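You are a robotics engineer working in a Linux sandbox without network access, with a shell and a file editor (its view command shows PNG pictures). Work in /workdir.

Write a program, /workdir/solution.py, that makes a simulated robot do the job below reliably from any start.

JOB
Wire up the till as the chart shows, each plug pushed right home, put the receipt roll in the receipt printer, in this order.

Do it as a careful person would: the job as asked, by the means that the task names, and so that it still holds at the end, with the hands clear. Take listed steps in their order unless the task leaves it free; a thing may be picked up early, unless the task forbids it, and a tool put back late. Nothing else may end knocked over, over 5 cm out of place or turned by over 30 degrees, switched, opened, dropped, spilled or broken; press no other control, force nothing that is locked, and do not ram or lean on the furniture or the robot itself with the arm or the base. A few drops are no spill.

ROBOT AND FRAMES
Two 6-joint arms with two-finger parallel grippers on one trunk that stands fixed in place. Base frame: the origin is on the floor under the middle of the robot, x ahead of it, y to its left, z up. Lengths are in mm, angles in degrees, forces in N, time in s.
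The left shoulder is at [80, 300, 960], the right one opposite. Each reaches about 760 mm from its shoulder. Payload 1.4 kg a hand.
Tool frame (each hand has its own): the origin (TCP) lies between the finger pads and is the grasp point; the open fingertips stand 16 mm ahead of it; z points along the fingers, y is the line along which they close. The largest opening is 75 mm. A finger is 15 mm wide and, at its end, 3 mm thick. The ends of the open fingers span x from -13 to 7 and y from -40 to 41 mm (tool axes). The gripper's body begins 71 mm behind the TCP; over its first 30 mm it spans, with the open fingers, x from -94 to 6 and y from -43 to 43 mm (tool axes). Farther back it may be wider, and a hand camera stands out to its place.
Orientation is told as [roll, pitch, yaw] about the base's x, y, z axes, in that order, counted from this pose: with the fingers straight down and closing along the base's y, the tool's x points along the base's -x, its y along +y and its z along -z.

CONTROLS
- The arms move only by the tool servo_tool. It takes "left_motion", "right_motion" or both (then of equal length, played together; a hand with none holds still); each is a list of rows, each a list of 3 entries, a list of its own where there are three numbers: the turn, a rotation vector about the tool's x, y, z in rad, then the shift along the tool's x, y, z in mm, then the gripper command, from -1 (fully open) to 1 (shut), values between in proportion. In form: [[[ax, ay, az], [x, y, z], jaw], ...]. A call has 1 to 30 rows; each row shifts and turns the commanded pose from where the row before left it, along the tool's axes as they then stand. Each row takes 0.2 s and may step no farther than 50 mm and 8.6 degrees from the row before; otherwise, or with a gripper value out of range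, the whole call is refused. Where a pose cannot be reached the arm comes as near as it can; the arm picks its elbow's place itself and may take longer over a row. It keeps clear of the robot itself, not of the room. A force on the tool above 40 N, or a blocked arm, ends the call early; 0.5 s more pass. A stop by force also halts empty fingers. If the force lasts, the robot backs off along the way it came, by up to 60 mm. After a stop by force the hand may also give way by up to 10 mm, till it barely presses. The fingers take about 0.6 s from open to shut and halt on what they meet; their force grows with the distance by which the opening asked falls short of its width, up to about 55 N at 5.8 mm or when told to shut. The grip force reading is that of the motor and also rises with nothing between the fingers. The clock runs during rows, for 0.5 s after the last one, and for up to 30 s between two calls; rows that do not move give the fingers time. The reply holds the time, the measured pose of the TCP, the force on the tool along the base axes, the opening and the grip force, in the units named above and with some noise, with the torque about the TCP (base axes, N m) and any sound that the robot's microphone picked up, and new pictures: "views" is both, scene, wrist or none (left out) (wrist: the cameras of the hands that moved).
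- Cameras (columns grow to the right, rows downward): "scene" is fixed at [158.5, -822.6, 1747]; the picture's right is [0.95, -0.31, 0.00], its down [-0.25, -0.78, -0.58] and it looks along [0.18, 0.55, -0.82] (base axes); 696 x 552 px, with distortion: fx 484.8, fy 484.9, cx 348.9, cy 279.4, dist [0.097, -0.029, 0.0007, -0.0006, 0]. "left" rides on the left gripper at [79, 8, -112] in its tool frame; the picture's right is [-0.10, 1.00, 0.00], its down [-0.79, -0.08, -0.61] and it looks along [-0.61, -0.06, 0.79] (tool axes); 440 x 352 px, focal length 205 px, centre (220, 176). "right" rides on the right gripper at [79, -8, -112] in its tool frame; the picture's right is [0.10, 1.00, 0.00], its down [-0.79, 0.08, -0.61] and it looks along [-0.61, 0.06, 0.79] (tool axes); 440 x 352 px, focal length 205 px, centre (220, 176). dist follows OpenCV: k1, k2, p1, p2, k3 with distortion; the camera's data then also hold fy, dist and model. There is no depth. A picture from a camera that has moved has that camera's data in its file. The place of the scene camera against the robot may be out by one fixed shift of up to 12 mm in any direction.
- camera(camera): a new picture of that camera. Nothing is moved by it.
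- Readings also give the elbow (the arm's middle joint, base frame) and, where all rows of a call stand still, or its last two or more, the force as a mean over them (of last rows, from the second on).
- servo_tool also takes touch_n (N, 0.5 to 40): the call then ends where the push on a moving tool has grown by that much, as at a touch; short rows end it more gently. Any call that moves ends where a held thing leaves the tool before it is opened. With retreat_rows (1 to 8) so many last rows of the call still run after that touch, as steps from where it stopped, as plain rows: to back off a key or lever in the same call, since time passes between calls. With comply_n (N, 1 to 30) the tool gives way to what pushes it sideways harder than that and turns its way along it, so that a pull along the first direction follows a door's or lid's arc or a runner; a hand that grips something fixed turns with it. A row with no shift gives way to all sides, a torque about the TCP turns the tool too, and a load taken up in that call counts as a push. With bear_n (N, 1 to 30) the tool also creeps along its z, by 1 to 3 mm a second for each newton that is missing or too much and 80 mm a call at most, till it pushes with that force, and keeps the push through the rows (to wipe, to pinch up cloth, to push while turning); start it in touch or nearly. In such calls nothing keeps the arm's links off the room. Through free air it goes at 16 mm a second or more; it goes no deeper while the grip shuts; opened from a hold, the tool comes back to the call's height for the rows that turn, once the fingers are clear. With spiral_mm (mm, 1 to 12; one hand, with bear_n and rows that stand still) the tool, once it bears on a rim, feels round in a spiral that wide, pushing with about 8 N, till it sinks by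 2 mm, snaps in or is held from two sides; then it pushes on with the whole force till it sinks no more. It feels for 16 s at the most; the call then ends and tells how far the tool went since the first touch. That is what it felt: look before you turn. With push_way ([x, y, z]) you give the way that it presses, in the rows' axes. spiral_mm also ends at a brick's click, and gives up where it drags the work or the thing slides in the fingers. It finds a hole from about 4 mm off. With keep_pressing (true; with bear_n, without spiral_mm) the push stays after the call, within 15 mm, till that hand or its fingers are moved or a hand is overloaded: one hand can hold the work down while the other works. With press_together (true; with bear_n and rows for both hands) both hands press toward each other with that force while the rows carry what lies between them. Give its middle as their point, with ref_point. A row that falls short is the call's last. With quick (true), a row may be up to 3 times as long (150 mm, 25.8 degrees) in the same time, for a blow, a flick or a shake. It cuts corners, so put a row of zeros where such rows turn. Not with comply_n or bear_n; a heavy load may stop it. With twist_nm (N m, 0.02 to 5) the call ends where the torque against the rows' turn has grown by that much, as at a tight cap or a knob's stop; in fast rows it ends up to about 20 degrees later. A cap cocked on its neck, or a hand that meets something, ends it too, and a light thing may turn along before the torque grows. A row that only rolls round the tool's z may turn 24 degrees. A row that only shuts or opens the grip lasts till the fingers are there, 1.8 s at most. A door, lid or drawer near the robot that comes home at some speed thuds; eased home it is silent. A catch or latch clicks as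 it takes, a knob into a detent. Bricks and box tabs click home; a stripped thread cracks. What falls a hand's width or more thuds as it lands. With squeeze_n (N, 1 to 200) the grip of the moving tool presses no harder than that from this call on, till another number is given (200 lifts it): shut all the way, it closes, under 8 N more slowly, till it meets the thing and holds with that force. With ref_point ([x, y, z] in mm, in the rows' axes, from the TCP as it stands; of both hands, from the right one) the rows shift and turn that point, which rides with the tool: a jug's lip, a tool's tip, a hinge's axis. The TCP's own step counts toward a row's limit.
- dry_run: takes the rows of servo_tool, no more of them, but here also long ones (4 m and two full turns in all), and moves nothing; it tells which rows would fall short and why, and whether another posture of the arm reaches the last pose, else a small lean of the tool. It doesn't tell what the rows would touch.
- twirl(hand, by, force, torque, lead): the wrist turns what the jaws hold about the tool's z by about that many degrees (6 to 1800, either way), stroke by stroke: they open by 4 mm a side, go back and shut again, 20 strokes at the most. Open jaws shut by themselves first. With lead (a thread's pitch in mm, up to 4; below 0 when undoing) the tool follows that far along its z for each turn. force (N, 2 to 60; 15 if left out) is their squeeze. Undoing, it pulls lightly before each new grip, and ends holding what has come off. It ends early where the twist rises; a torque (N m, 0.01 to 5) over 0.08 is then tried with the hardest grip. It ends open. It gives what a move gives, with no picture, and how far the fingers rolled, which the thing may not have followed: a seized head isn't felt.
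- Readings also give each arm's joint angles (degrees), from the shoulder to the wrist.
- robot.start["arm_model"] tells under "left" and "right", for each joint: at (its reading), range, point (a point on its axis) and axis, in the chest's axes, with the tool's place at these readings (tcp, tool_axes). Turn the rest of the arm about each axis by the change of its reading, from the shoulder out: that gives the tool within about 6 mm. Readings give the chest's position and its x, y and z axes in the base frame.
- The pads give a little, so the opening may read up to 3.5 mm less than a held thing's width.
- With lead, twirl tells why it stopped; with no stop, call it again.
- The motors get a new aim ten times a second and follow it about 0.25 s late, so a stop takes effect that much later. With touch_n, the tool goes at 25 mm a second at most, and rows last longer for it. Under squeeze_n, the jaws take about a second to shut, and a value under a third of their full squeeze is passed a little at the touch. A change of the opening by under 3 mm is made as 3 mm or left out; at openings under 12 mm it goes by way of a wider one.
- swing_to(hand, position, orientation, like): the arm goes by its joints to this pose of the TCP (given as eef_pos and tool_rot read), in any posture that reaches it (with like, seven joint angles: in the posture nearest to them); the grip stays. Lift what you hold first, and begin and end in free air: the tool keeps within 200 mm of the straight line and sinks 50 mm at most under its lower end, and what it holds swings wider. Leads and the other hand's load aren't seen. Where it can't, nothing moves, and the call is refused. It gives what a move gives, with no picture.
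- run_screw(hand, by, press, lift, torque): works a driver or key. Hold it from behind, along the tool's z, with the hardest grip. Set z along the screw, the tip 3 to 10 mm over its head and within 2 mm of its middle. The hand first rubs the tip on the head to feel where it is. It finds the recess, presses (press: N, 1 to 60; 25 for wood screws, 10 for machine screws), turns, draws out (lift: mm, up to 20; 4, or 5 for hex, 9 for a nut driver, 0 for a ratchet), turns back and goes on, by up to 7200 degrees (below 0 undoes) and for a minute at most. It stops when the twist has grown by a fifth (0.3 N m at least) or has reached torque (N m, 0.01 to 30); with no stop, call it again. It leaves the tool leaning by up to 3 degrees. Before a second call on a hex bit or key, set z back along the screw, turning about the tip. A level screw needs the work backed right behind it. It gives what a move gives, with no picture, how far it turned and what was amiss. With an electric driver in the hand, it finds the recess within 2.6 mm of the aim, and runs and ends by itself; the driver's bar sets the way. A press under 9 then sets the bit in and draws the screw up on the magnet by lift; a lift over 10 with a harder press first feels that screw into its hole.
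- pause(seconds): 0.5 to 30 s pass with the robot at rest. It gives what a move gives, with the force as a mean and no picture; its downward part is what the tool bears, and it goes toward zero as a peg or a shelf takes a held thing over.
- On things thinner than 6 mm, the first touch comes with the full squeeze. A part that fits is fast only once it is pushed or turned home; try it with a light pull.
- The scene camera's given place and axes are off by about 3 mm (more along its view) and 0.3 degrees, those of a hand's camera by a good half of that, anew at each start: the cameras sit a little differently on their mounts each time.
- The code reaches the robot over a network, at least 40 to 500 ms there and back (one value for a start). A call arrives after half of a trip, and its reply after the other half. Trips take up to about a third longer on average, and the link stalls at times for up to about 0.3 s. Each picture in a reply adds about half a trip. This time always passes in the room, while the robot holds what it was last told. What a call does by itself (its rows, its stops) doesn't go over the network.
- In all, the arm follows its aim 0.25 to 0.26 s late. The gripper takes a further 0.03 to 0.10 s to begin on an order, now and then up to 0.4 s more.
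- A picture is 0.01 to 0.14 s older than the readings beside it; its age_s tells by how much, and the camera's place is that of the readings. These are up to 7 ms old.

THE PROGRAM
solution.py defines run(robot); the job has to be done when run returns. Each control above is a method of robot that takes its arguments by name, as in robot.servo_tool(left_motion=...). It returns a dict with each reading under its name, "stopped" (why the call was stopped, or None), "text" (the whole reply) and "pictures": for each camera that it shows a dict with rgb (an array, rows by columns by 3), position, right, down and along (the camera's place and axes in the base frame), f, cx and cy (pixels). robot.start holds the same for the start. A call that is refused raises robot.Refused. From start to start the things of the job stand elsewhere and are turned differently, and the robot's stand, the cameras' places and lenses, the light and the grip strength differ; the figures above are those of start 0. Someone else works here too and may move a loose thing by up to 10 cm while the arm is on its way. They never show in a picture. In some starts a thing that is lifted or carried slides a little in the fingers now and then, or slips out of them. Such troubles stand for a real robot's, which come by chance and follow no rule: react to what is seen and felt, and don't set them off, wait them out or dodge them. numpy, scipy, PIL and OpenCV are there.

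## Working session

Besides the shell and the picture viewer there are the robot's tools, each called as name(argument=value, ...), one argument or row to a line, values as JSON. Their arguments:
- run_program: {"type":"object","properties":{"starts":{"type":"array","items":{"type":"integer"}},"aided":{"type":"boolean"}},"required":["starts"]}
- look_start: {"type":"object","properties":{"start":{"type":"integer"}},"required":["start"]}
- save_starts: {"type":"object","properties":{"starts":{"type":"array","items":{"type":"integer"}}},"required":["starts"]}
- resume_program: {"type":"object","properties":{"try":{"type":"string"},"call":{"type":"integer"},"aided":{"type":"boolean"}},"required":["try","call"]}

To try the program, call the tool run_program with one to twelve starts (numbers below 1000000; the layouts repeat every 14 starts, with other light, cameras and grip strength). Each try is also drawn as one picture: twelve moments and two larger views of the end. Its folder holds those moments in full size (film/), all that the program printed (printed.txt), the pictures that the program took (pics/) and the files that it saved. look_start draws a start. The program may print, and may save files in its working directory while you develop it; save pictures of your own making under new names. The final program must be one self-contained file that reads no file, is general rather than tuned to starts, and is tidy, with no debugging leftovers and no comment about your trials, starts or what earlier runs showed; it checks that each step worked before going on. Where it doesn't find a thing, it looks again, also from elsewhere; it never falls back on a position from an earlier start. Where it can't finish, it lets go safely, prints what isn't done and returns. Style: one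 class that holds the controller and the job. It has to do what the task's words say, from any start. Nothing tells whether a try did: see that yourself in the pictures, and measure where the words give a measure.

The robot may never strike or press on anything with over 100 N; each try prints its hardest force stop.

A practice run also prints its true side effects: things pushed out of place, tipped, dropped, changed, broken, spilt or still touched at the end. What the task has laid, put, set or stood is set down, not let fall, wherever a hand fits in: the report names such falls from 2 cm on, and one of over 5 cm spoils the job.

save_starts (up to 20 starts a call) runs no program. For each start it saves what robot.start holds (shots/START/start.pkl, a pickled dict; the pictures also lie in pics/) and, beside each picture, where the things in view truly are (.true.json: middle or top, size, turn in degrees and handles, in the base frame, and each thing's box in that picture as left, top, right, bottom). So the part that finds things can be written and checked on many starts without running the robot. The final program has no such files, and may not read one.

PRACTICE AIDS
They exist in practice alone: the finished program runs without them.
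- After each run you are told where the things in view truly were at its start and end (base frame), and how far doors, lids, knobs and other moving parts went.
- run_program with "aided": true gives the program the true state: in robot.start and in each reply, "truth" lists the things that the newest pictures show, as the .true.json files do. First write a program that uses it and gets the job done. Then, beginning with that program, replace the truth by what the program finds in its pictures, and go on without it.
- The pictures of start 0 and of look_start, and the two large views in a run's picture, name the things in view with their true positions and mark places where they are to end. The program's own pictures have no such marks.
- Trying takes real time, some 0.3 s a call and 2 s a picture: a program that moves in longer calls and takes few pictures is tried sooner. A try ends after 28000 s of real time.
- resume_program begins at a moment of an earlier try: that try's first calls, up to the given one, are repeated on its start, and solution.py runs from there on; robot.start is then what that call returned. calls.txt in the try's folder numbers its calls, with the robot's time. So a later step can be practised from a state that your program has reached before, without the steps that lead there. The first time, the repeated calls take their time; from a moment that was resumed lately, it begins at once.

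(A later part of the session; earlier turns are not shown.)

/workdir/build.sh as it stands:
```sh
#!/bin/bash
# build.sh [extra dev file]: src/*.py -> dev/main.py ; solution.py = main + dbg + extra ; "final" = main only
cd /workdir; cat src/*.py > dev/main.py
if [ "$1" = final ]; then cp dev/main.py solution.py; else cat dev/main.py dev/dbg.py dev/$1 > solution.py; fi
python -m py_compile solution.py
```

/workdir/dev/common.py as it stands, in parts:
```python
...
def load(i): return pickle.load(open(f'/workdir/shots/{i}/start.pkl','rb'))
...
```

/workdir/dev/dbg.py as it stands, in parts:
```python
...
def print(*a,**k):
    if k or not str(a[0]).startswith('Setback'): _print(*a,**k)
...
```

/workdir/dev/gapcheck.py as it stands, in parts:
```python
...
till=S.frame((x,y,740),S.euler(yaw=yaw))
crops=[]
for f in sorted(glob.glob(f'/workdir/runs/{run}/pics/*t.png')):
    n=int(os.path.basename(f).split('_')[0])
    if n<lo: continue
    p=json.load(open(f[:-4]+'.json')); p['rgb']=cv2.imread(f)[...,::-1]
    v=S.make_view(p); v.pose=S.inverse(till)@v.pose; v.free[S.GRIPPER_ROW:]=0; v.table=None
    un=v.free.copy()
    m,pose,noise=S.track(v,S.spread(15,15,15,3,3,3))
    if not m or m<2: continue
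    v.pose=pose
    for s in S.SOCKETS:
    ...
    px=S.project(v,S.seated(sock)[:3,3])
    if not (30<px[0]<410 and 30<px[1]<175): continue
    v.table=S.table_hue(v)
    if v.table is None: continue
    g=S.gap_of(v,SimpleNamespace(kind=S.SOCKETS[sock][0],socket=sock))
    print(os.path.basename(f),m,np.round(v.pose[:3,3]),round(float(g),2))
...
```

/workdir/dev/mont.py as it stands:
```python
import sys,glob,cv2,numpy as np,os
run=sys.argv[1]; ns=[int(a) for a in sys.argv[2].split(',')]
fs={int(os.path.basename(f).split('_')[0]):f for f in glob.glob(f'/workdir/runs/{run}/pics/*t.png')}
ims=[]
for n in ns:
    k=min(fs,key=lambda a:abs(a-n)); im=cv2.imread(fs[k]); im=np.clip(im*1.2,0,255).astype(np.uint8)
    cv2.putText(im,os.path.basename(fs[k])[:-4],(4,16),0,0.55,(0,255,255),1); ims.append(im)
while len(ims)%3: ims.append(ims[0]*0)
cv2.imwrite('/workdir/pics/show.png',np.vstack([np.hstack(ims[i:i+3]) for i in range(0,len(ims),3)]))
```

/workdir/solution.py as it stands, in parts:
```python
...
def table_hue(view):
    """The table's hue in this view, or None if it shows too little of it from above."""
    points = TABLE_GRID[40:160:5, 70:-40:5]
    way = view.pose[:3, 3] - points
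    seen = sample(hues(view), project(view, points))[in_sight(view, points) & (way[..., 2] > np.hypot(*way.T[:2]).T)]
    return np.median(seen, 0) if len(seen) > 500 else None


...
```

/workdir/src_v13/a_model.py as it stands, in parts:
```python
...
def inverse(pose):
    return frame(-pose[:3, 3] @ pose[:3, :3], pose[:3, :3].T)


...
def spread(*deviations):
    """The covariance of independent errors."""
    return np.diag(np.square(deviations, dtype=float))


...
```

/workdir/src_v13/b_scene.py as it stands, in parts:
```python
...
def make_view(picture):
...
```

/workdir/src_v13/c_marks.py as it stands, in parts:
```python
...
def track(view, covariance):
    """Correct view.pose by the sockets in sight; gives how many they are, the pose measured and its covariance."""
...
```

```bash
cd /workdir && sed -n 414,546p solution.py; sed -n 576,583p solution.py
```

```text
def spot_mark(view, name, reach):
    """The pixel of a socket, sought within reach mm of where it should be, or None."""
    place = SOCKETS[name][1]
    size = footprint(view, view.pose, place)
    if size.max() > 3.5:
        return None
    points = lattice([0], np.r_[-24 - reach:25 + reach], np.r_[-15 - reach:29 + reach])[0]
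    pixels = project(view, place + points)
    free = (sample(view.free, pixels) > 0.99).astype(np.float32)
    if free.mean() < 0.15:
        return None
    inner = points[reach:-reach, reach:-reach]
    mark = blurred(draw_mark(name, inner[..., 1], inner[..., 2], 0.8 * size), 1.2)
    image, ones = blurred(sample(view.image, pixels), 1.2) / 255, np.ones(mark.shape[:2], np.float32)

    def total(a, b):
        return cv2.matchTemplate(a * free, np.ascontiguousarray(b), cv2.TM_CCORR)

    count = np.maximum(total(1, ones), 1)
    both = seen = drawn = 0
    for a, b in zip(cv2.split(image), cv2.split(mark)):
        sum_a, sum_b = total(a, ones), total(1, b)
        both += total(a, b) - sum_a * sum_b / count
        seen += total(a * a, ones) - sum_a ** 2 / count
        drawn += total(1, b * b) - sum_b ** 2 / count
    judged = (count > 0.5 * ones.size).astype(np.uint8)
    score = both / np.sqrt(np.maximum(seen * drawn, 1e-3)) * judged
    i, j = np.unravel_index(score.argmax(), score.shape)
    if score[i, j] < 0.7 or not cv2.erode(judged, np.ones((3, 3)), borderValue=0)[i, j]:
        return None  # on the rim of what can be judged, the best score need not be a peak
    return project(view, place + [0, i - reach, j - reach])


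def pose_from_spots(view, spots, prior, trust):
    """The camera pose that puts most of the spotted sockets on their pixels."""
    places, pixels = np.array([SOCKETS[name][1] for name in spots]), np.array(list(spots.values()))

    def fit(chosen):
        camera = prior
        for _ in range(3):
            now = project(view, places[chosen], camera).ravel()
            slope = np.transpose([project(view, places[chosen], nudged(camera, e / 100)).ravel() - now
                                  for e in np.eye(6)]) * 100
            pull = slope.T @ (pixels[chosen].ravel() - now) - trust @ difference(camera, prior)
            camera = nudged(camera, np.linalg.solve(slope.T @ slope + trust, pull))
        step = difference(camera, prior)
        miss = np.linalg.norm(project(view, places, camera) - pixels, axis=1)
        return np.minimum(miss ** 2, 25).sum() + step @ trust @ step, camera, np.flatnonzero(miss < 5)

    every = list(range(len(places)))
    pairs = [[i, j] for i in every for j in every[max(0, i - 2):i + 1]]
    all_but_one = [every[:i] + every[i + 1:] for i in every if len(every) > 3]
    agreeing = min(map(fit, pairs + all_but_one + [every]), key=lambda result: result[0])[2]
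    return fit(agreeing)[1] if len(agreeing) else prior


def compare_mark(view, image, name, blur):
    """Normal equations for the camera step that lays a drawn mark on the picture, or None if it is not seen."""
    place, (eye, axes) = SOCKETS[name][1], (view.pose[:3, 3], view.pose[:3, :3])
    size = footprint(view, view.pose, place)
    if size.max() > 3:
        return None
    corners = project(view, place + lattice([0], [-25, 25], [-15, 29]).reshape(-1, 3))
    low, high = (np.clip(c, 0, image.shape[1::-1]).astype(int) for c in (corners.min(0), corners.max(0) + 2))
    rows, columns = (index.ravel() for index in np.mgrid[low[1]:high[1], low[0]:high[0]])
    rays = np.c_[(np.c_[columns, rows] - view.centre) / view.focal, np.ones(len(rows))] @ axes.T
    rays *= -eye[0] / np.maximum(rays[:, :1], 1e-6)
    _, y, z = (eye + rays - place).T
    used = (abs(y) < np.where(z < 12, 19, 24.5)) & (z > -14.5) & (z < 28.5) & (view.free[rows, columns] > 0)
    if used.sum() * size.prod() < 180:
        return None
    rays, y, z, seen = rays[used], y[used], z[used], image[rows[used], columns[used]]
    mark, along_y, along_z = (draw_mark(name, y + a, z + b, size * blur) for a, b in ((0, 0), (0.05, 0), (0, 0.05)))
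    plain = (abs(y) > 21) | (abs(z - 20.5) > 4.5)
    weight = start = np.where(plain, 1, 0.05)
    for _ in range(3):
        error, gain = np.empty_like(mark), np.empty(3)
        for c in range(3):
            terms = np.c_[mark[:, c], np.ones(len(y)), mark[:, c] * y / 25, mark[:, c] * z / 25]
            normal = (terms.T * weight) @ terms + np.diag([1e-9, 0.002, 1e-9, 1e-9]) * len(y)
            lighting = np.linalg.solve(normal, (terms.T * weight) @ seen[:, c])
            error[:, c], gain[c] = seen[:, c] - terms @ lighting, lighting[0]
        length = np.linalg.norm(error, axis=1)
        scale = max(2.5 * np.median(length[plain]), 6)
        weight = start / (1 + (length / scale) ** 2) ** 2
    contrast = weight @ ((seen - np.average(seen, 0, weight)) ** 2).sum(1)
    label = (abs(y) < 22) & (abs(z - 20.5) < 5.5)
    miscoloured = blur < 1 and label.sum() > 5 and np.ptp(np.median(error[label], 0)) > 0.16 * gain.mean()
    if miscoloured or weight @ length ** 2 > 0.5 * contrast or gain.min() <= 0:
        return None
    slide = np.eye(3)[1:] - rays[:, 1:, None] / rays[:, :1, None] * np.eye(3)[0]
    slide = np.concatenate([slide, np.radians(np.cross(rays[:, None], slide))], 2)
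    slope = (np.stack([along_y - mark, along_z - mark], 2) / 0.05 * gain[:, None] @ slide).reshape(-1, 6)
    weighted = slope.T * np.repeat(weight, 3) / (2 * scale) ** 2
    return weighted @ slope, weighted @ error.ravel()


def track(view, covariance):
    """Correct view.pose by the sockets in sight; gives how many they are, the pose measured and its covariance."""
    prior, trust = view.pose, np.linalg.inv(covariance)
    deviations = np.sqrt(np.diag(covariance))
    doubt = deviations[:3].max() + 4.5 * deviations[3:].max()
    for reach in ([110] if doubt > 12 else []) + ([26 if doubt > 3 else 14] if doubt > 1.2 else []):
        spots = {name: pixel for name in SOCKETS if (pixel := spot_mark(view, name, reach)) is not None}
        if spots:
            view.pose = pose_from_spots(view, spots, prior, trust)
    for blur in (2, 1.2, 0.8, 0.8):
        image = blurred(view.image, np.sqrt(blur ** 2 - 0.63))
        marks = [mark for name in SOCKETS if (mark := compare_mark(view, image, name, blur)) is not None]
        if not marks:
            break
        normal, pull = (sum(parts) for parts in zip(*marks))
        noise = np.linalg.inv(normal + 1e-3 * np.diag(np.diag(trust)))
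        measured = nudged(view.pose, noise @ pull)
        view.pose = nudged(view.pose, np.linalg.solve(normal + trust, pull - trust @ difference(view.pose, prior)))
    step = difference(view.pose, prior)
    if len(marks) < (4 if doubt > 12 else 2 if doubt > 5 else 1) or step @ trust @ step > 100:
        view.pose = prior
        return 0, None, None
    return len(marks), measured, noise + spread(0.1, 0.1, 0.1, 0.03, 0.03, 0.03)


# ---------------------------------------------------------------- plugs and the roll in pictures

# How each paint differs from the table in log(red / green) and log(blue / green).
HUE = {"white": (0.145, -0.16), "yellow": (0.43, -2.0), "red": (1.7, -0.22),
       "green": (-0.95, -0.95), "blue": (-0.55, 0.55)}
# Weights of red, green and blue that make a plug stand out from the table, the fingers and the devices.
TINT = {"yellow": (0.3, 0.7, -1), "red": (1, -0.9, -0.1), "green": (-0.6, 1, -0.5), "blue": (-1, -0.6, 1)}
TINT_AT_SOCKETS = {**TINT, "blue": (-1, 0, 1)}  # blind to the edges between light and dark devices
TABLE_GRID = lattice(np.r_[-270:70:1.5], np.r_[-700:500:1.5], [7])[:, :, 0]

# A thing's pose, and the share of its outline that the picture bears out.
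def table_hue(view):
    """The table's hue in this view, or None if it shows too little of it from above."""
    points = TABLE_GRID[40:160:5, 70:-40:5]
    way = view.pose[:3, 3] - points
    seen = sample(hues(view), project(view, points))[in_sight(view, points) & (way[..., 2] > np.hypot(*way.T[:2]).T)]
    return np.median(seen, 0) if len(seen) > 500 else None
```

```bash
cd /workdir && python - <<'EOF'
s=open('dev/gapcheck.py').read()
s=s.replace("    v.table=S.table_hue(v)\n    if v.table is None: continue\n","    v.table=np.zeros(2)\n")
s=s.replace("    if not m or m<2: continue\n","    if not m or m<2: print(n,'no marks'); continue\n")
open('dev/gapcheck.py','w').write(s)
EOF
timeout 200 python dev/gapcheck.py 074_start369 495 -100 0 "till POWER" 120 2>&1 | grep -v "no marks" | tail -40; sed -n 657,706p solution.py
```

```text
184_right.png 5 [-172.  -10.  184.] inf
201_right.png 7 [-195.  -11.  254.] inf
203_right.png 6 [-173.  -84.  253.] inf
205_right.png 7 [-180.   67.  259.] inf
207_right.png 7 [-202.  -10.  206.] inf
272_right.png 6 [-180. -107.  139.] inf
274_right.png 5 [-174. -109.  140.] inf
def signal_of(view, thing, tints):
    """A grey picture in which this thing is bright, and what lies around it is near or under zero."""
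    if thing == "roll":
        palest = view.image.min(2)
        return blurred(palest - 0.7 * np.median(palest[:GRIPPER_ROW]), 0.8)
    red, blue = np.exp(view.table)
    return blurred(view.image @ tints.get(thing, (0.3, 0.7, -(0.3 * red + 0.7) / blue)), 0.6)


def fit_outline(view, guess, thing, covariance, reaches, tints=TINT):
    """Lay a thing's outline on the picture, from a guess with this covariance in the thing's own axes."""
    signal = signal_of(view, thing, tints)
    step, trust = np.zeros(6), np.linalg.inv(covariance)

    def posed(change):
        return guess @ nudged(np.eye(4), change)

    def outline(change):
        placed = carry(posed(change), points)
        depth = np.maximum(carry(inverse(view.pose), placed)[:, 2], 30)
        return project(view, placed) + outs * (radii * view.focal[0] / depth)[:, None]

    for reach in reaches:
        if carry(inverse(view.pose) @ posed(step), shape_of(thing)[0])[:, 2].min() < 20:
            return Fit(guess, 0.0)  # it is not in front of the camera
        points, outs, radii = outline_of(view, posed(step), thing)
        if len(points) < 12:
            return Fit(guess, 0.0)
        lines = outline(step)[:, None] + np.arange(-reach - 2.5, reach + 2.51, 0.5)[:, None] * outs[:, None]
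        profile, each = sample(signal, lines), np.arange(len(points))
        fall = profile[:, 2:-6] - profile[:, 6:-2]
        edginess = fall * np.clip(1 - np.maximum(profile[:, 8:], 0) / np.maximum(profile[:, :-8], 1), 0, 1)
        at = edginess[:, 1:-1].argmax(1) + 1
        for _ in range(2):
            at = np.clip(at + np.argmax([fall[each, at + k] for k in (-1, 0, 1)], 0) - 1, 1, fall.shape[1] - 2)
        a, b, c = (fall[each, at + k] for k in (-1, 0, 1))
        exact = np.clip(0.5 * (a - c) / np.minimum(a - 2 * b + c, -1e-6), -1, 1)
        edges = lines[each, at + 4] + outs * 0.5 * exact[:, None]
        found = ((sample(view.free, lines).min(1) > 0.5)
                 & (edginess[each, at] > max(3, 0.25 * np.percentile(edginess.max(1), 70))))
        for _ in range(4):
            miss = ((edges - outline(step)) * outs).sum(1)
            slope = np.transpose([((edges - outline(step + e / 100)) * outs).sum(1) - miss for e in np.eye(6)]) * 100
            weighted = slope.T * found / (1 + (miss / (0.3 * reach)) ** 2) / 0.8 ** 2
            step = step - np.linalg.solve(weighted @ slope + trust, weighted @ miss + trust @ step)
    return Fit(posed(step), np.mean(found & (abs(miss) < 0.67 * reaches[-1])))


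def best_fit(fits):
    return max(fits, key=lambda fit: fit.share)
```

View /workdir/pics/show.png

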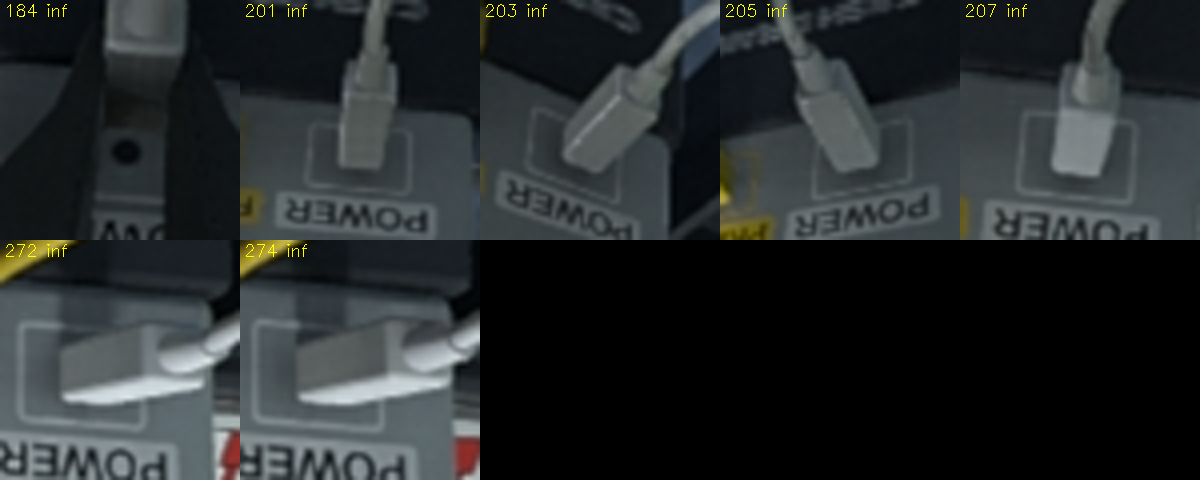

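```bash
cd /workdir && python - <<'EOF'
s=open('dev/gapcheck.py').read()
s=s.replace("crops=[]\n","""crops=[]
hue={}
for f in sorted(glob.glob(f'/workdir/runs/{run}/pics/*t.png')):
    p=json.load(open(f[:-4]+'.json')); p['rgb']=cv2.imread(f)[...,::-1]
    v=S.make_view(p); v.pose=S.inverse(till)@v.pose; v.free[170:]=0
    h=S.table_hue(v)
    if h is not None: hue.setdefault(f[-8:],[]).append(h)
hue={k:np.median(h,0) for k,h in hue.items()}
last=None
""")
s=s.replace("v.table=np.zeros(2)","v.table=hue[f[-8:]]")
s=s.replace("""    m,pose,noise=S.track(v,S.spread(15,15,15,3,3,3))
""","""    raw=v.pose
    m,pose,noise=S.track(v,S.spread(15,15,15,3,3,3))
    if not m and last is not None and last[0]==f[-8:]:
        v.pose=raw@last[1]; m,pose,noise=S.track(v,S.spread(10,10,10,2,2,2))
    if m: last=(f[-8:],S.inverse(raw)@pose)
""").replace("30<px[1]<175","30<px[1]<205")
open('dev/gapcheck.py','w').write(s)
EOF
timeout 200 python dev/gapcheck.py 074_start369 495 -100 0 "till POWER" 150 2>&1 | grep -v "no marks" | tail -40; cp pics/show.png pics/show_a.png; echo; timeout 200 python dev/gapcheck.py 073_start365 495 -100 0 "till POWER" 200 2>&1 | grep -v "no marks" | tail -12; python dev/mont.py 074_start369 180,184,190,201,207,211,404,406,409
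```

```text
184_right.png 5 [-172.  -10.  184.] inf
186_right.png 6 [-161.  -11.  189.] 14.54
201_right.png 7 [-195.  -11.  254.] 3.15
203_right.png 6 [-173.  -84.  253.] 2.31
205_right.png 7 [-180.   67.  259.] 2.27
207_right.png 7 [-202.  -10.  206.] 3.26
270_right.png 5 [-211. -110.  122.] 0.0
272_right.png 6 [-180. -107.  139.] 0.78
274_right.png 5 [-174. -109.  140.] 0.31

202_right.png 4 [-182.  -13.  158.] inf
204_right.png 4 [-175.  -13.  162.] inf
261_right.png 5 [-210. -111.  120.] 0.0
264_right.png 6 [-180. -109.  135.] 0.86
266_right.png 6 [-175. -110.  137.] 0.0
```

View /workdir/pics/show.png

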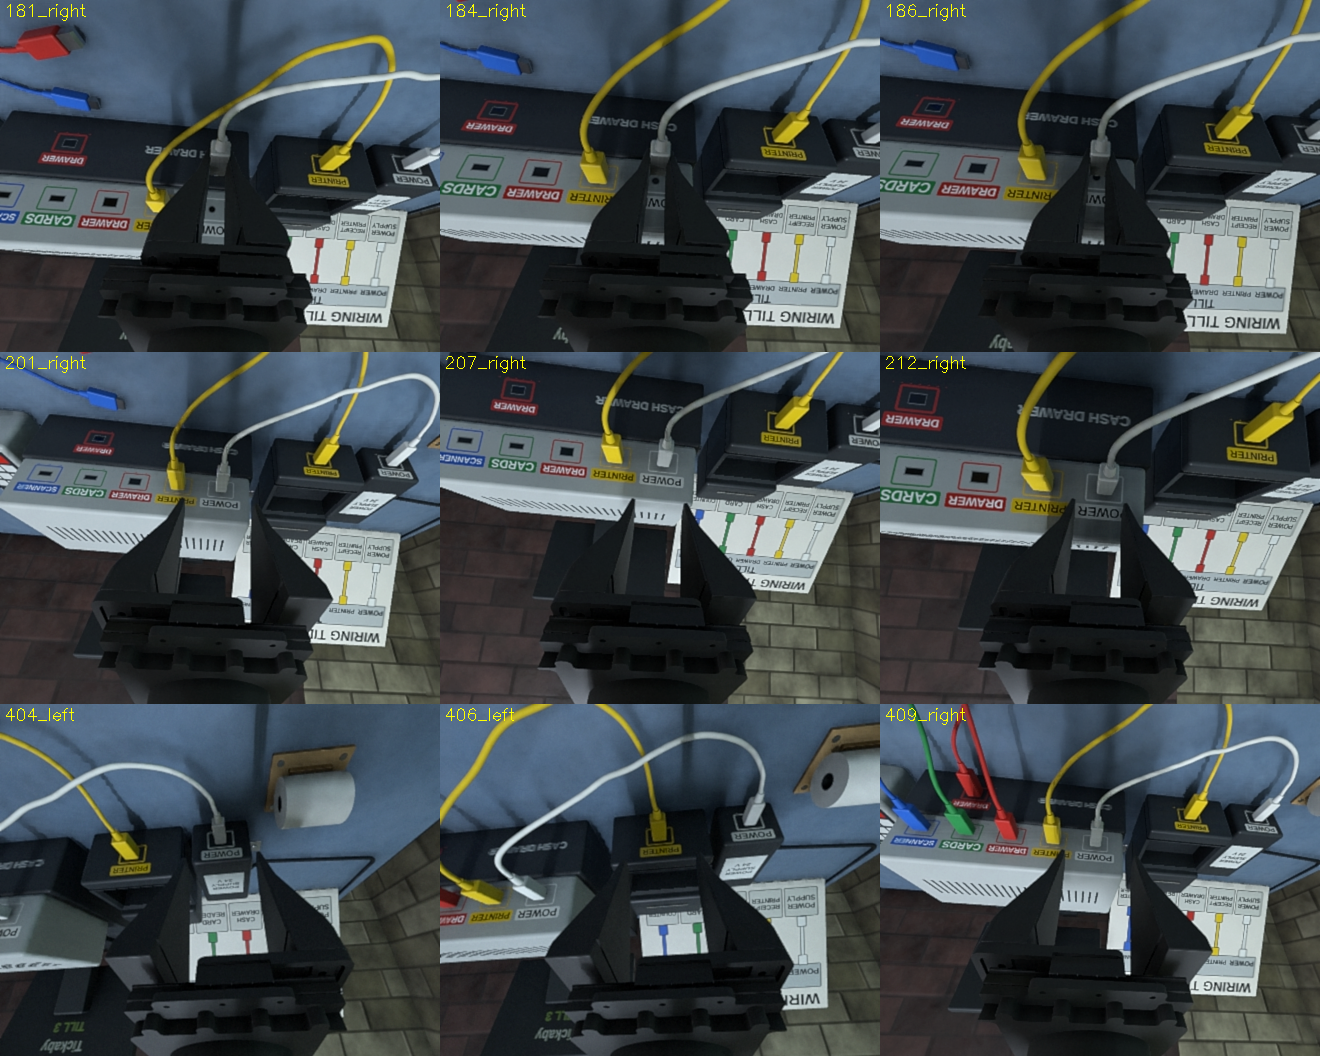

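```bash
cd /workdir; python - <<'EOF'
import glob,os
L=[l.split() for l in open('runs/074_start369/calls.txt')]
t=[float(l[1]) for l in L]
print(' '.join(f"{i+1}:{t[i]-t[i-1]:.1f}" for i in range(150,215)))
print([os.path.basename(f) for f in sorted(glob.glob('runs/074_start369/pics/*t.png')) if 175<int(os.path.basename(f)[:3])<245])
EOF
grep -n "def drive" -A 45 solution.py; grep -n "def loose_plug" -A 4 solution.py
```

```text
151:3.0 152:3.8 153:4.2 154:2.4 155:2.2 156:2.3 157:2.3 158:2.0 159:2.4 160:2.1 161:0.8 162:2.9 163:0.8 164:3.8 165:0.8 166:3.3 167:0.8 168:2.4 169:2.8 170:2.8 171:0.8 172:3.0 173:3.0 174:2.8 175:3.2 176:1.8 177:2.6 178:2.0 179:2.4 180:5.9 181:0.8 182:5.5 183:0.8 184:2.3 185:2.8 186:2.8 187:0.8 188:2.9 189:2.8 190:2.8 191:3.2 192:1.8 193:6.6 194:2.9 195:6.7 196:0.7 197:2.7 198:0.8 199:3.0 200:2.8 201:0.8 202:3.2 203:0.8 204:3.3 205:3.2 206:3.2 207:3.2 208:2.6 209:3.0 210:3.8 211:2.0 212:2.4 213:4.1 214:0.8 215:5.6
['181_right.png', '184_right.png', '186_right.png', '201_right.png', '203_right.png', '205_right.png', '207_right.png', '212_right.png', '223_right.png', '225_right.png', '229_right.png', '242_right.png']
1011:    def drive(self, arm, aims, still=STILL, **options):
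1012-        """Lead the joints' aims through these values; False if the robot stopped on the way."""
1013-        jaw, rows, aims = 1 - 2 * arm.opening / FULL_OPENING, [], list(aims) or [arm.aim]
1014-        pose = forward(arm, arm.aim)[0]
1015-        for aim in aims + aims[-1:] * (still - 1):
1016-            for step in between(pose, forward(arm, aim)[0], 45, 8):
1017-                move, pose = inverse(pose) @ step, step
1018-                rows.append([turn_vector(move[:3, :3]).tolist(), move[:3, 3].tolist(), jaw])
1019-        arm.aim = aims[-1]
1020-        for first in range(0, len(rows), 30):
1021-            try:
1022-                self.take(self.robot.servo_tool(**{arm.name + "_motion": rows[first:first + 30]}, **options))
1023-            except self.robot.Refused as refusal:
1024-                arm.aim = arm.joints
1025-                raise Setback(f"a move was refused ({refusal})") from refusal
1026-            if self.reply["stopped"] or "commanded pose" in self.reply["text"] or "out of reach" in self.reply["text"]:
1027-                self.restart_aim(arm)
1028-                break
1029-        if arm.held and arm.width < arm.held.width - 4:
1030-            raise Setback(f"the {arm.held.kind} slipped out of the fingers")
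1031-        return arm.aim is aims[-1]
1032-
1033-    def restart_aim(self, arm):
1034-        """After a call that ended early, make the arm's aim the pose where it stands."""
1035-        ending = self.reply
1036-        if "commanded pose" not in ending["text"]:
1037-            with suppress(self.robot.Refused):
1038-                self.take(self.robot.swing_to(hand=arm.name, position=ending[arm.name + "_eef_pos"],
1039-                                              orientation=ending[arm.name + "_tool_rot"],
1040-                                              like=ending[arm.name + "_joint angles"]))
1041-        arm.aim, self.reply = arm.joints, ending
1042-
1043-    def follow(self, arm, poses, pace=30.0):
1044-        """Move the hand through these poses at pace mm a row, leading each joint by its slack.
1045-
1046-        Where a joint lands short, its aim is taken to lie a little short too."""
1047-        pose, joints, lead, aims = self.hand(arm), arm.joints, np.clip(arm.aim - arm.joints, -SLACK, SLACK), []
1048-        for goal in poses:
1049-            for pose in between(pose, goal, pace, pace / 5):
1050-                following = self.joints_for(arm, pose, joints, 1)
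1051-                if following is None or np.abs(following - joints).max() > 30:
1052-                    raise Setback("a pose is out of reach")
1053-                change, joints = following - joints, following
1054-                lead = np.where(abs(change) > 0.03, np.sign(change) * SLACK, lead)
1055-                aims.append(joints + lead)
1056-        if not self.drive(arm, aims):
810:def loose_plug(colour, pose, share, fresh):
811-    """The record of a plug on the table: share tells how well it was seen, fresh that nothing has moved since."""
812-    return SimpleNamespace(kind=colour, pose=pose, share=share, fresh=fresh, socket=None, home=False, gap=0, nudges=0)
813-
814-
```

```bash
cd /workdir && grep -l -i "passed its limit" runs/06*/dbg.txt runs/05*/dbg.txt 2>/dev/null | head -30; for f in $(grep -l -i "passed its limit" runs/068*/dbg.txt runs/06[01]*/dbg.txt runs/05[5-9]*/dbg.txt 2>/dev/null | head -6); do echo "== $f"; grep -i -B3 -A4 "passed its limit" $f | cut -c1-210 | head -18; done
```

```text
runs/051_start271/dbg.txt
runs/051_start289/dbg.txt
runs/051_start303/dbg.txt
runs/051_start331/dbg.txt
runs/052_start277/dbg.txt
runs/053_start283/dbg.txt
runs/057_start387/dbg.txt
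runs/058_start401/dbg.txt
== runs/057_start387/dbg.txt
  46 WORK till POWER : l white (-139 -15 6 / -69) (t35 l0 k-12 r22 s-7 u0)
  48   look l marks 3 [-147.6 19.2 81.3 -0.3 -34.3 -80.4] corr [-0.7 -0.4 -0.6]
  51   look l marks 1 [-142.0 -6.6 36.0 0.4 -34.8 -82.4] corr [0.3 0.2 0.0]
  54 !! ['stopped in row 1 (left hand): the force on the tool passed its limit at 40 N (the readings are from after the stop); the commanded pose is now the measured one']
  56   picked w 12.20 prior [11.3 0.0 -11.1 -0.0 -11.0 0.0]
  58   look l marks 7 [-77.5 0.9 92.2 0.7 -35.0 -0.8] corr [-0.1 -0.7 -0.1] held 0.83 [10.9 0.9 -11.3 0.1 -14.6 -0.1]
  60   look l marks 7 [-43.6 -3.5 113.5 -0.2 -32.9 -0.0] corr [-1.2 -1.6 0.0] held 0.73 [10.8 1.0 -11.0 0.1 -15.9 -0.1]
  63   look l marks 7 [-37.3 -2.5 116.1 0.3 -30.8 -0.2] corr [-0.4 -0.5 0.1] held 0.75 [10.8 1.0 -11.3 0.1 -15.6 -0.1]
== runs/058_start401/dbg.txt
 338   aligned [3.8 2.3 0.4]
 339   press 8 [5.3 1.4 0.3]
 340   press 15 [8.2 0.9 0.7]
 341 !! ['heard: snap', 'stopped in row 7 (left hand): the force on the tool passed its limit at 40 N (the readings are from after the stop); the commanded pose is now the measured one']
 341   press 21 [12.3 0.2 1.6]
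 342   press 15 [13.6 1.3 1.2]
 344 HOME card reader
 346   look l marks 2 [-81.8 240.1 108.7 -0.7 -24.9 1.7] corr [0.2 0.7 -0.5]
```

```bash
cd /workdir && python - <<'EOF'
import glob,os
L=[l.split() for l in open('runs/074_start369/calls.txt')]
t=[0]+[float(l[1]) for l in L]
looks=[i for i in range(1,len(t)) if t[i]-t[i-1]<1.15]
pics=[os.path.basename(f)[:-4] for f in sorted(glob.glob('runs/074_start369/pics/*t.png')) if not os.path.basename(f).startswith('000')]
print(len(looks),len(pics))
print([(c,p) for c,p in zip(looks[::-1],pics[::-1]) if 170<int(p[:3])<250][::-1])
print(' '.join(f"{i}:{t[i]-t[i-1]:.1f}" for i in range(135,200)))
print([l for l in L if l[3]!='servo_tool'])
EOF
```

```text
98 94
[(143, '171_right'), (146, '174_right'), (148, '181_right'), (161, '184_right'), (163, '186_right'), (165, '201_right'), (167, '203_right'), (171, '205_right'), (181, '207_right'), (183, '212_right'), (187, '223_right'), (196, '225_right'), (198, '229_right'), (201, '242_right'), (203, '245_right'), (214, '247_right')]
135:2.2 136:2.8 137:0.8 138:2.9 139:2.8 140:3.4 141:1.7 142:5.5 143:0.8 144:3.1 145:2.8 146:0.8 147:3.0 148:0.8 149:3.5 150:2.6 151:3.0 152:3.8 153:4.2 154:2.4 155:2.2 156:2.3 157:2.3 158:2.0 159:2.4 160:2.1 161:0.8 162:2.9 163:0.8 164:3.8 165:0.8 166:3.3 167:0.8 168:2.4 169:2.8 170:2.8 171:0.8 172:3.0 173:3.0 174:2.8 175:3.2 176:1.8 177:2.6 178:2.0 179:2.4 180:5.9 181:0.8 182:5.5 183:0.8 184:2.3 185:2.8 186:2.8 187:0.8 188:2.9 189:2.8 190:2.8 191:3.2 192:1.8 193:6.6 194:2.9 195:6.7 196:0.7 197:2.7 198:0.8 199:3.0
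[]
```

```bash
cd /workdir && ./build.sh none.py
```

```text
(no output)
```

run_program(
  starts=[369,393],
)

```text
start 369: the program ran to its end; ended at 976 s after 364 calls; force stops 0; side effects: none; picture: runs/075_start369/film.png
truly, at the start (base frame, mm): white lead middle [315.0, 7.0, 743.0]; white plug middle [318.0, -167.0, 746.0], turned -179.0 degrees; white plug middle [311.0, 181.0, 746.0], turned 1.0 degrees; yellow lead middle [408.0, 86.0, 743.0]; yellow plug middle [438.0, -87.0, 747.0], turned -170.0 degrees; yellow plug middle [379.0, 259.0, 747.0], turned 10.0 degrees; red lead middle [429.0, -407.0, 744.0]; red plug middle [400.0, -234.0, 747.0], turned 9.0 degrees; red plug middle [454.0, -580.0, 747.0], turned -174.0 degrees; green lead middle [309.0, -409.0, 743.0]; green plug middle [296.0, -236.0, 745.0], turned 4.0 degrees; green plug middle [322.0, -582.0, 745.0], turned -176.0 degrees; blue lead middle [433.0, -424.0, 743.0]; blue plug middle [464.0, -253.0, 745.0], turned -10.0 degrees; blue plug middle [401.0, -594.0, 745.0], turned 169.0 degrees; receipt roll middle [450.0, 225.0, 769.0], turned 0.0 degrees
truly, at the end (base frame, mm): white lead middle [411.0, 18.0, 796.0]; white plug middle [479.0, -99.0, 843.0], turned -92.0 degrees; white plug middle [478.0, 134.0, 770.0], turned -87.0 degrees; yellow lead middle [398.0, -54.0, 793.0]; yellow plug middle [481.0, -150.0, 843.0], turned -90.0 degrees; yellow plug middle [480.0, 30.0, 780.0], turned -90.0 degrees; red lead middle [387.0, -221.0, 792.0]; red plug middle [481.0, -200.0, 843.0], turned -90.0 degrees; red plug middle [481.0, -260.0, 780.0], turned -90.0 degrees; green lead middle [399.0, -313.0, 786.0]; green plug middle [479.0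, -250.0, 843.0], turned -90.0 degrees; green plug middle [478.0, -405.0, 780.0], turned -90.0 degrees; blue lead middle [413.0, -398.0, 788.0]; blue plug middle [479.0, -300.0, 843.0], turned -90.0 degrees; blue plug middle [478.0, -515.0, 780.0], turned -90.0 degrees; receipt roll middle [551.0, 33.0, 804.0], turned -1.0 degrees
The till is wired up and the roll is in the printer.

start 393: the program ran to its end; ended at 1243 s after 481 calls; force stops 0; side effects: none; picture: runs/075_start393/film.png
truly, at the start (base frame, mm): white lead middle [345.0, 136.0, 743.0]; white plug middle [312.0, -35.0, 746.0], turned 169.0 degrees; white plug middle [377.0, 306.0, 746.0], turned -11.0 degrees; yellow lead middle [419.0, 135.0, 744.0]; yellow plug middle [408.0, -43.0, 747.0], turned 173.0 degrees; yellow plug middle [450.0, 305.0, 747.0], turned -7.0 degrees; red lead middle [416.0, -395.0, 743.0]; red plug middle [417.0, -226.0, 747.0], turned -11.0 degrees; red plug middle [426.0, -567.0, 747.0], turned 177.0 degrees; green lead middle [305.0, -370.0, 743.0]; green plug middle [303.0, -197.0, 745.0], turned 1.0 degrees; green plug middle [307.0, -544.0, 745.0], turned -179.0 degrees; blue lead middle [450.0, -496.0, 745.0]; blue plug middle [438.0, -330.0, 746.0], turned -8.0 degrees; blue plug middle [454.0, -661.0, 745.0], turned 167.0 degrees; receipt roll middle [450.0, 225.0, 769.0], turned 0.0 degrees
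truly, at the end (base frame, mm): white lead middle [413.0, 18.0, 798.0]; white plug middle [479.0, -100.0, 843.0], turned -90.0 degrees; yellow lead middle [397.0, -56.0, 795.0]; yellow plug middle [480.0, 30.0, 780.0], turned -89.0 degrees; yellow plug middle [480.0, -150.0, 843.0], turned -90.0 degrees; red lead middle [388.0, -217.0, 795.0]; red plug middle [480.0, -201.0, 843.0], turned -88.0 degrees; red plug middle [480.0, -260.0, 780.0], turned -90.0 degrees; green lead middle [399.0, -314.0, 787.0]; green plug middle [478.0, -250.0, 843.0], turned -90.0 degrees; green plug middle [479.0, -405.0, 780.0], turned -90.0 degrees; blue lead middle [413.0, -398.0, 788.0]; blue plug middle [478.0, -300.0, 843.0], turned -90.0 degrees; blue plug middle [479.0, -515.0, 780.0], turned -90.0 degrees; receipt roll middle [548.0, 32.0, 804.0], turned 0.0 degrees; receipt printer top [550.0, 30.0, 780.0], turned -90.0 degrees
The till is wired up and the roll is in the printer.
```

```bash
cd /workdir && cp final_v13.py solution.py && for s in 369 393; do echo "== $s"; grep -E "press|!!|HOME|WORK|gap|GAP|SETBACK|out " runs/075_start$s/dbg.txt | cut -c1-150 | head -120; done
```

```text
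== 369
  21 WORK receipt printer : l yellow (-114 358 6 / 99) (t27 l0 k-12 r22 s-10 u0)
  44   press 8 [5.9 0.6 1.4]
  45   press 15 [7.6 1.2 1.3]
  46 !! ['heard: snap']
  46   press 21 [12.1 0.7 1.3]
  48 HOME receipt printer
  51 WORK till PRINTER : r yellow (-130 -99 6 / -81) (t43 l0 k12 r22 s-3 u0)
  67   press 8 [8.9 0.1 0.4]
  68   press 15 [11.2 -0.7 0.4]
  69 !! ['heard: snap']
  69   press 21 [16.0 -0.5 0.6]
  71 HOME till PRINTER
  74 WORK power supply : r white (-182 281 6 / 84) (t43 l0 k-12 r22 s-3 u0)
 104   press 8 [4.2 0.7 -0.4]
 105   press 15 [4.5 0.9 -0.6]
 106   press 21 [4.5 0.0 -6.7]
 107   press -2 [-6.9 -4.3 -20.9]
 122   press 8 [3.2 -1.7 1.3]
 123   press 15 [5.4 -1.6 1.2]
 124 !! ['heard: snap']
 124   press 21 [10.1 -1.7 1.6]
 126 HOME power supply
 128 WORK till POWER : l white (-186 -16 6 / -90) (t43 l0 k12 r22 s-3 u0)
 149   press 8 [5.2 1.4 0.5]
 150   press 15 [7.9 1.5 0.3]
 151 !! ['heard: snap']
 151   press 21 [12.4 1.4 0.5]
 153 HOME till POWER
 156 WORK cash drawer : r red (-41 -479 7 / -82) (t48.5 l0 k12 r22 s-10 u0)
 178   press 8 [5.9 0.0 0.7]
 179   press 15 [7.8 -0.0 0.5]
 180 !! ['heard: snap']
 180   press 21 [12.6 -0.1 1.0]
 182 HOME cash drawer
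 184 WORK till DRAWER : r red (-122 -415 7 / -66) (t43 l0 k0 r22 s-3 u0)
 201   press 8 [7.9 -0.3 1.0]
 202 !! ['heard: snap']
 202   press 15 [14.2 -0.6 1.0]
 204 HOME till DRAWER
 206 WORK card reader : r green (-176 -484 5 / -85) (t43 l0 k0 r22 s-3 u0)
 228   press 8 [4.5 0.3 0.0]
 229   press 15 [6.2 0.5 0.1]
 230 !! ['heard: snap']
 230   press 21 [11.0 0.7 0.6]
 232 HOME card reader
 234 WORK till CARDS : r green (-142 -554 6 / -71) (t43 l0 k0 r22 s-3 u0)
 253   press 8 [4.6 -1.0 0.0]
 254   press 15 [6.7 -0.2 -0.0]
 255 !! ['heard: snap']
 255   press 21 [11.8 -0.5 0.1]
 257 HOME till CARDS
 259 WORK scanner : r blue (-91 -497 6 / -99) (t43 l0 k0 r22 s-7 u0)
 285   press 8 [1.3 -0.0 1.4]
 286   press 15 [3.0 0.3 1.2]
 287 !! ['heard: snap']
 287   press 21 [7.9 0.3 1.5]
 289 HOME scanner
 291 WORK till SCANNER : r blue (-140 -662 6 / -68) (t43 l0 k0 r22 s-3 u0)
 309   press 8 [3.8 1.4 0.8]
 310   press 15 [6.5 0.8 0.4]
 311 !! ['heard: snap']
 311   press 21 [11.0 -1.1 0.7]
 313 HOME till SCANNER
 316   out power supply 1.16 0.97
 318   out power supply 0.57 0.98
 320   out receipt printer 0.20 1.00
 323   out till POWER 0.89 0.97
 325   out till POWER 0.82 0.75
 327   out till POWER 0.80 0.87
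 329   out till PRINTER 0.09 1.00
 331   out till DRAWER 0.25 1.00
 333   out till CARDS 0.10 1.00
 335   out cash drawer 0.00 1.00
 337   out till SCANNER 0.12 1.00
 339   out card reader 0.28 1.00
 341   out scanner 0.83 0.95
 343   out scanner 0.39 0.93
 343 WORK roll (-44 325 30 / -2)
== 393
  21 WORK receipt printer : l yellow (-86 62 7 / -94) (t43 l0 k0 r22 s-3 u0)
  48   press 8 [6.0 0.9 -1.7]
  49   press 15 [6.2 0.8 -1.9]
  50   press 21 [6.2 0.8 -2.2]
  51   press -2 [-4.7 3.1 -13.2]
  61   press 8 [2.3 0.8 -0.2]
  62   press 15 [2.3 0.7 -0.3]
  63   press 21 [2.4 0.8 -0.6]
  64   press -2 [-10.6 6.7 -13.1]
  77   press 8 [1.0 -0.2 -0.2]
  78   press 15 [1.1 -0.2 -0.4]
  79   press 21 [1.1 -0.0 -0.5]
  80   press -2 [-9.2 3.6 -7.9]
  85 SETBACK receipt printer : a yellow plug sits askew in the fingers [14.8, 3.6]
  94 WORK receipt printer : r yellow (-55 140 6 / 13) (t43 l0 k0 r22 s-3 u0)
 117   press 8 [8.2 -1.1 0.3]
 118   press 15 [10.3 -0.9 0.6]
 119 !! ['heard: snap']
 119   press 21 [14.9 -1.1 -0.0]
 121 HOME receipt printer
 123 WORK till PRINTER : r yellow (-102 -156 7 / -64) (t20 l0 k0 r22 s0 u7.7)
 139 WORK till PRINTER : r yellow (-127 -150 7 / -79) (t43 l0 k0 r22 s-3 u0)
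 157   press 8 [11.9 -0.5 0.4]
 158   press 15 [12.7 -0.6 0.1]
 159   press 21 [13.6 -0.5 0.1]
 160 !! ['heard: snap']
 160   press 25 [17.8 -0.4 0.3]
 162 HOME till PRINTER
 165 WORK power supply : l white (-116 407 6 / 79) (t43 l0 k0 r22 s-3 u0)
 187   press 8 [2.3 0.5 0.6]
 188   press 15 [4.5 0.4 0.6]
 189 !! ['heard: snap']
 189   press 21 [8.7 -0.2 0.6]
 190 !! ["left hand out of reach, approached as far as the arm can: row 1 (row 1: the arm can't take that pose from this posture; short by 0.0 mm and 
 193 HOME power supply
 196 WORK till POWER : r white (-159 0 6 / -69) (t35 l0 k12 r22 s-7 u0)
 214   press 8 [6.3 -0.2 0.3]
 215   press 15 [7.7 -0.2 0.3]
 216 !! ['heard: snap']
 216   press 21 [12.2 -0.4 0.4]
 218 HOME till POWER
 220 WORK cash drawer : r red (-68 -466 7 / -92) (t48.5 l0 k12 r22 s-10 u0)
 241   press 8 [6.7 -0.4 0.3]
 242   press 15 [8.4 -0.4 0.4]
 243 !! ['heard: snap']
 243   press 21 [12.6 -0.5 0.5]
 244 !! ["right hand out of reach, approached as far as the arm can: row 1 (row 1: the arm can't take that pose from this posture; short by 0.0 mm and
 247 HOME cash drawer
 249 WORK till DRAWER : r red (-171 -420 7 / -89) (t20 l0 k0 r22 s0 u7.7)
 264 WORK till DRAWER : r red (-120 -417 7 / -86) (t43 l0 k0 r22 s-3 u0)
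 281   press 8 [3.5 -0.5 -0.4]
 282   press 15 [6.0 -0.3 -0.2]
 283   press 21 [7.3 -0.7 -0.0]
 284 !! ['stopped in row 9 (right hand): the arm was blocked; the commanded pose is now the measured one']
 284   press 25 [9.4 -0.8 0.6]
 285 !! ['stopped in row 9 (right hand): the arm was blocked; the commanded pose is now the measured one']
 285   press 28 [10.1 -0.4 1.1]
 286 !! ['stopped in row 13 (right hand): the arm was blocked; the commanded pose is now the measured one']
 286   press 29 [10.4 -0.4 1.3]
 287 !! ['stopped in row 9 (right hand): the arm was blocked; the commanded pose is now the measured one']
 287   press 30 [10.8 -0.2 0.9]
 288 !! ['stopped in row 9 (right hand): the arm was blocked; the commanded pose is now the measured one']
 288   press 31 [12.5 -1.1 1.0]
 290 !! reseat
 292   out till DRAWER 1.96 1.00
 294   out till DRAWER 1.98 1.00
 296   out till DRAWER 2.14 1.00
 296 WORK till DRAWER : r red (-18 -100 103 / 0) (t43 l0 k0 r22 s-3 u0)
 306 !! ['heard: snap']
 306   press 8 [13.1 -1.5 0.0]
 308 HOME till DRAWER
 310 WORK card reader : r green (-188 -446 6 / -89) (t43 l0 k0 r22 s-3 u0)
 333   press 8 [2.7 0.2 0.0]
 334   press 15 [4.3 0.2 0.7]
 335 !! ['heard: snap']
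 335   press 21 [9.8 0.0 0.5]
 336 !! ["right hand out of reach, approached as far as the arm can: row 1 (row 1: the arm can't take that pose from this posture; short by 0.0 mm and
 339 HOME card reader
 341 WORK till CARDS : r green (-144 -559 5 / -75) (t43 l0 k0 r22 s-3 u0)
 360   press 8 [4.5 -0.9 1.0]
 361   press 15 [6.0 -1.1 1.2]
 362 !! ['heard: snap']
 362   press 21 [10.4 -0.9 1.0]
 363 !! ["right hand out of reach, approached as far as the arm can: row 1 (row 1: the arm can't take that pose from this posture; short by 0.0 mm and
 366 HOME till CARDS
 368 WORK scanner : r blue (-42 -565 6 / -98) (t20 l0 k0 r22 s0 u0)
 385 WORK scanner : r blue (-73 -561 6 / -99) (t48.5 l0 k12 r22 s-3 u0)
 407   press 8 [-0.3 -0.2 0.9]
 408   press 15 [1.2 -0.2 1.1]
 409 !! ['heard: snap']
 409   press 21 [5.6 -0.1 1.0]
 411 HOME scanner
 413 WORK till SCANNER : r blue (-134 -671 6 / -71) (t43 l0 k0 r22 s-3 u0)
 433   press 8 [5.0 -0.9 0.4]
 434   press 15 [5.8 -0.7 0.4]
 435 !! ['heard: snap']
 435   press 21 [10.5 0.5 0.8]
 436 !! ["right hand out of reach, approached as far as the arm can: row 1 (row 1: the arm can't take that pose from this posture; short by 0.0 mm and
 439 HOME till SCANNER
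 442   out power supply 0.22 1.00
 444   out receipt printer 0.28 1.00
 447   out till POWER 0.19 0.97
 449   out till PRINTER 0.18 1.00
 451   out till DRAWER 0.70 1.00
 453   out till CARDS 0.28 1.00
 455   out cash drawer 0.17 1.00
 457   out till SCANNER 0.18 1.00
 459   out card reader 0.06 1.00
 461   out scanner 0.74 1.00
 461 WORK roll (-47 320 33 / 0)
```

```bash
cd /workdir && cmp solution.py runs/074_start376/solution.py && echo same-as-tested
```

```text
same-as-tested
```

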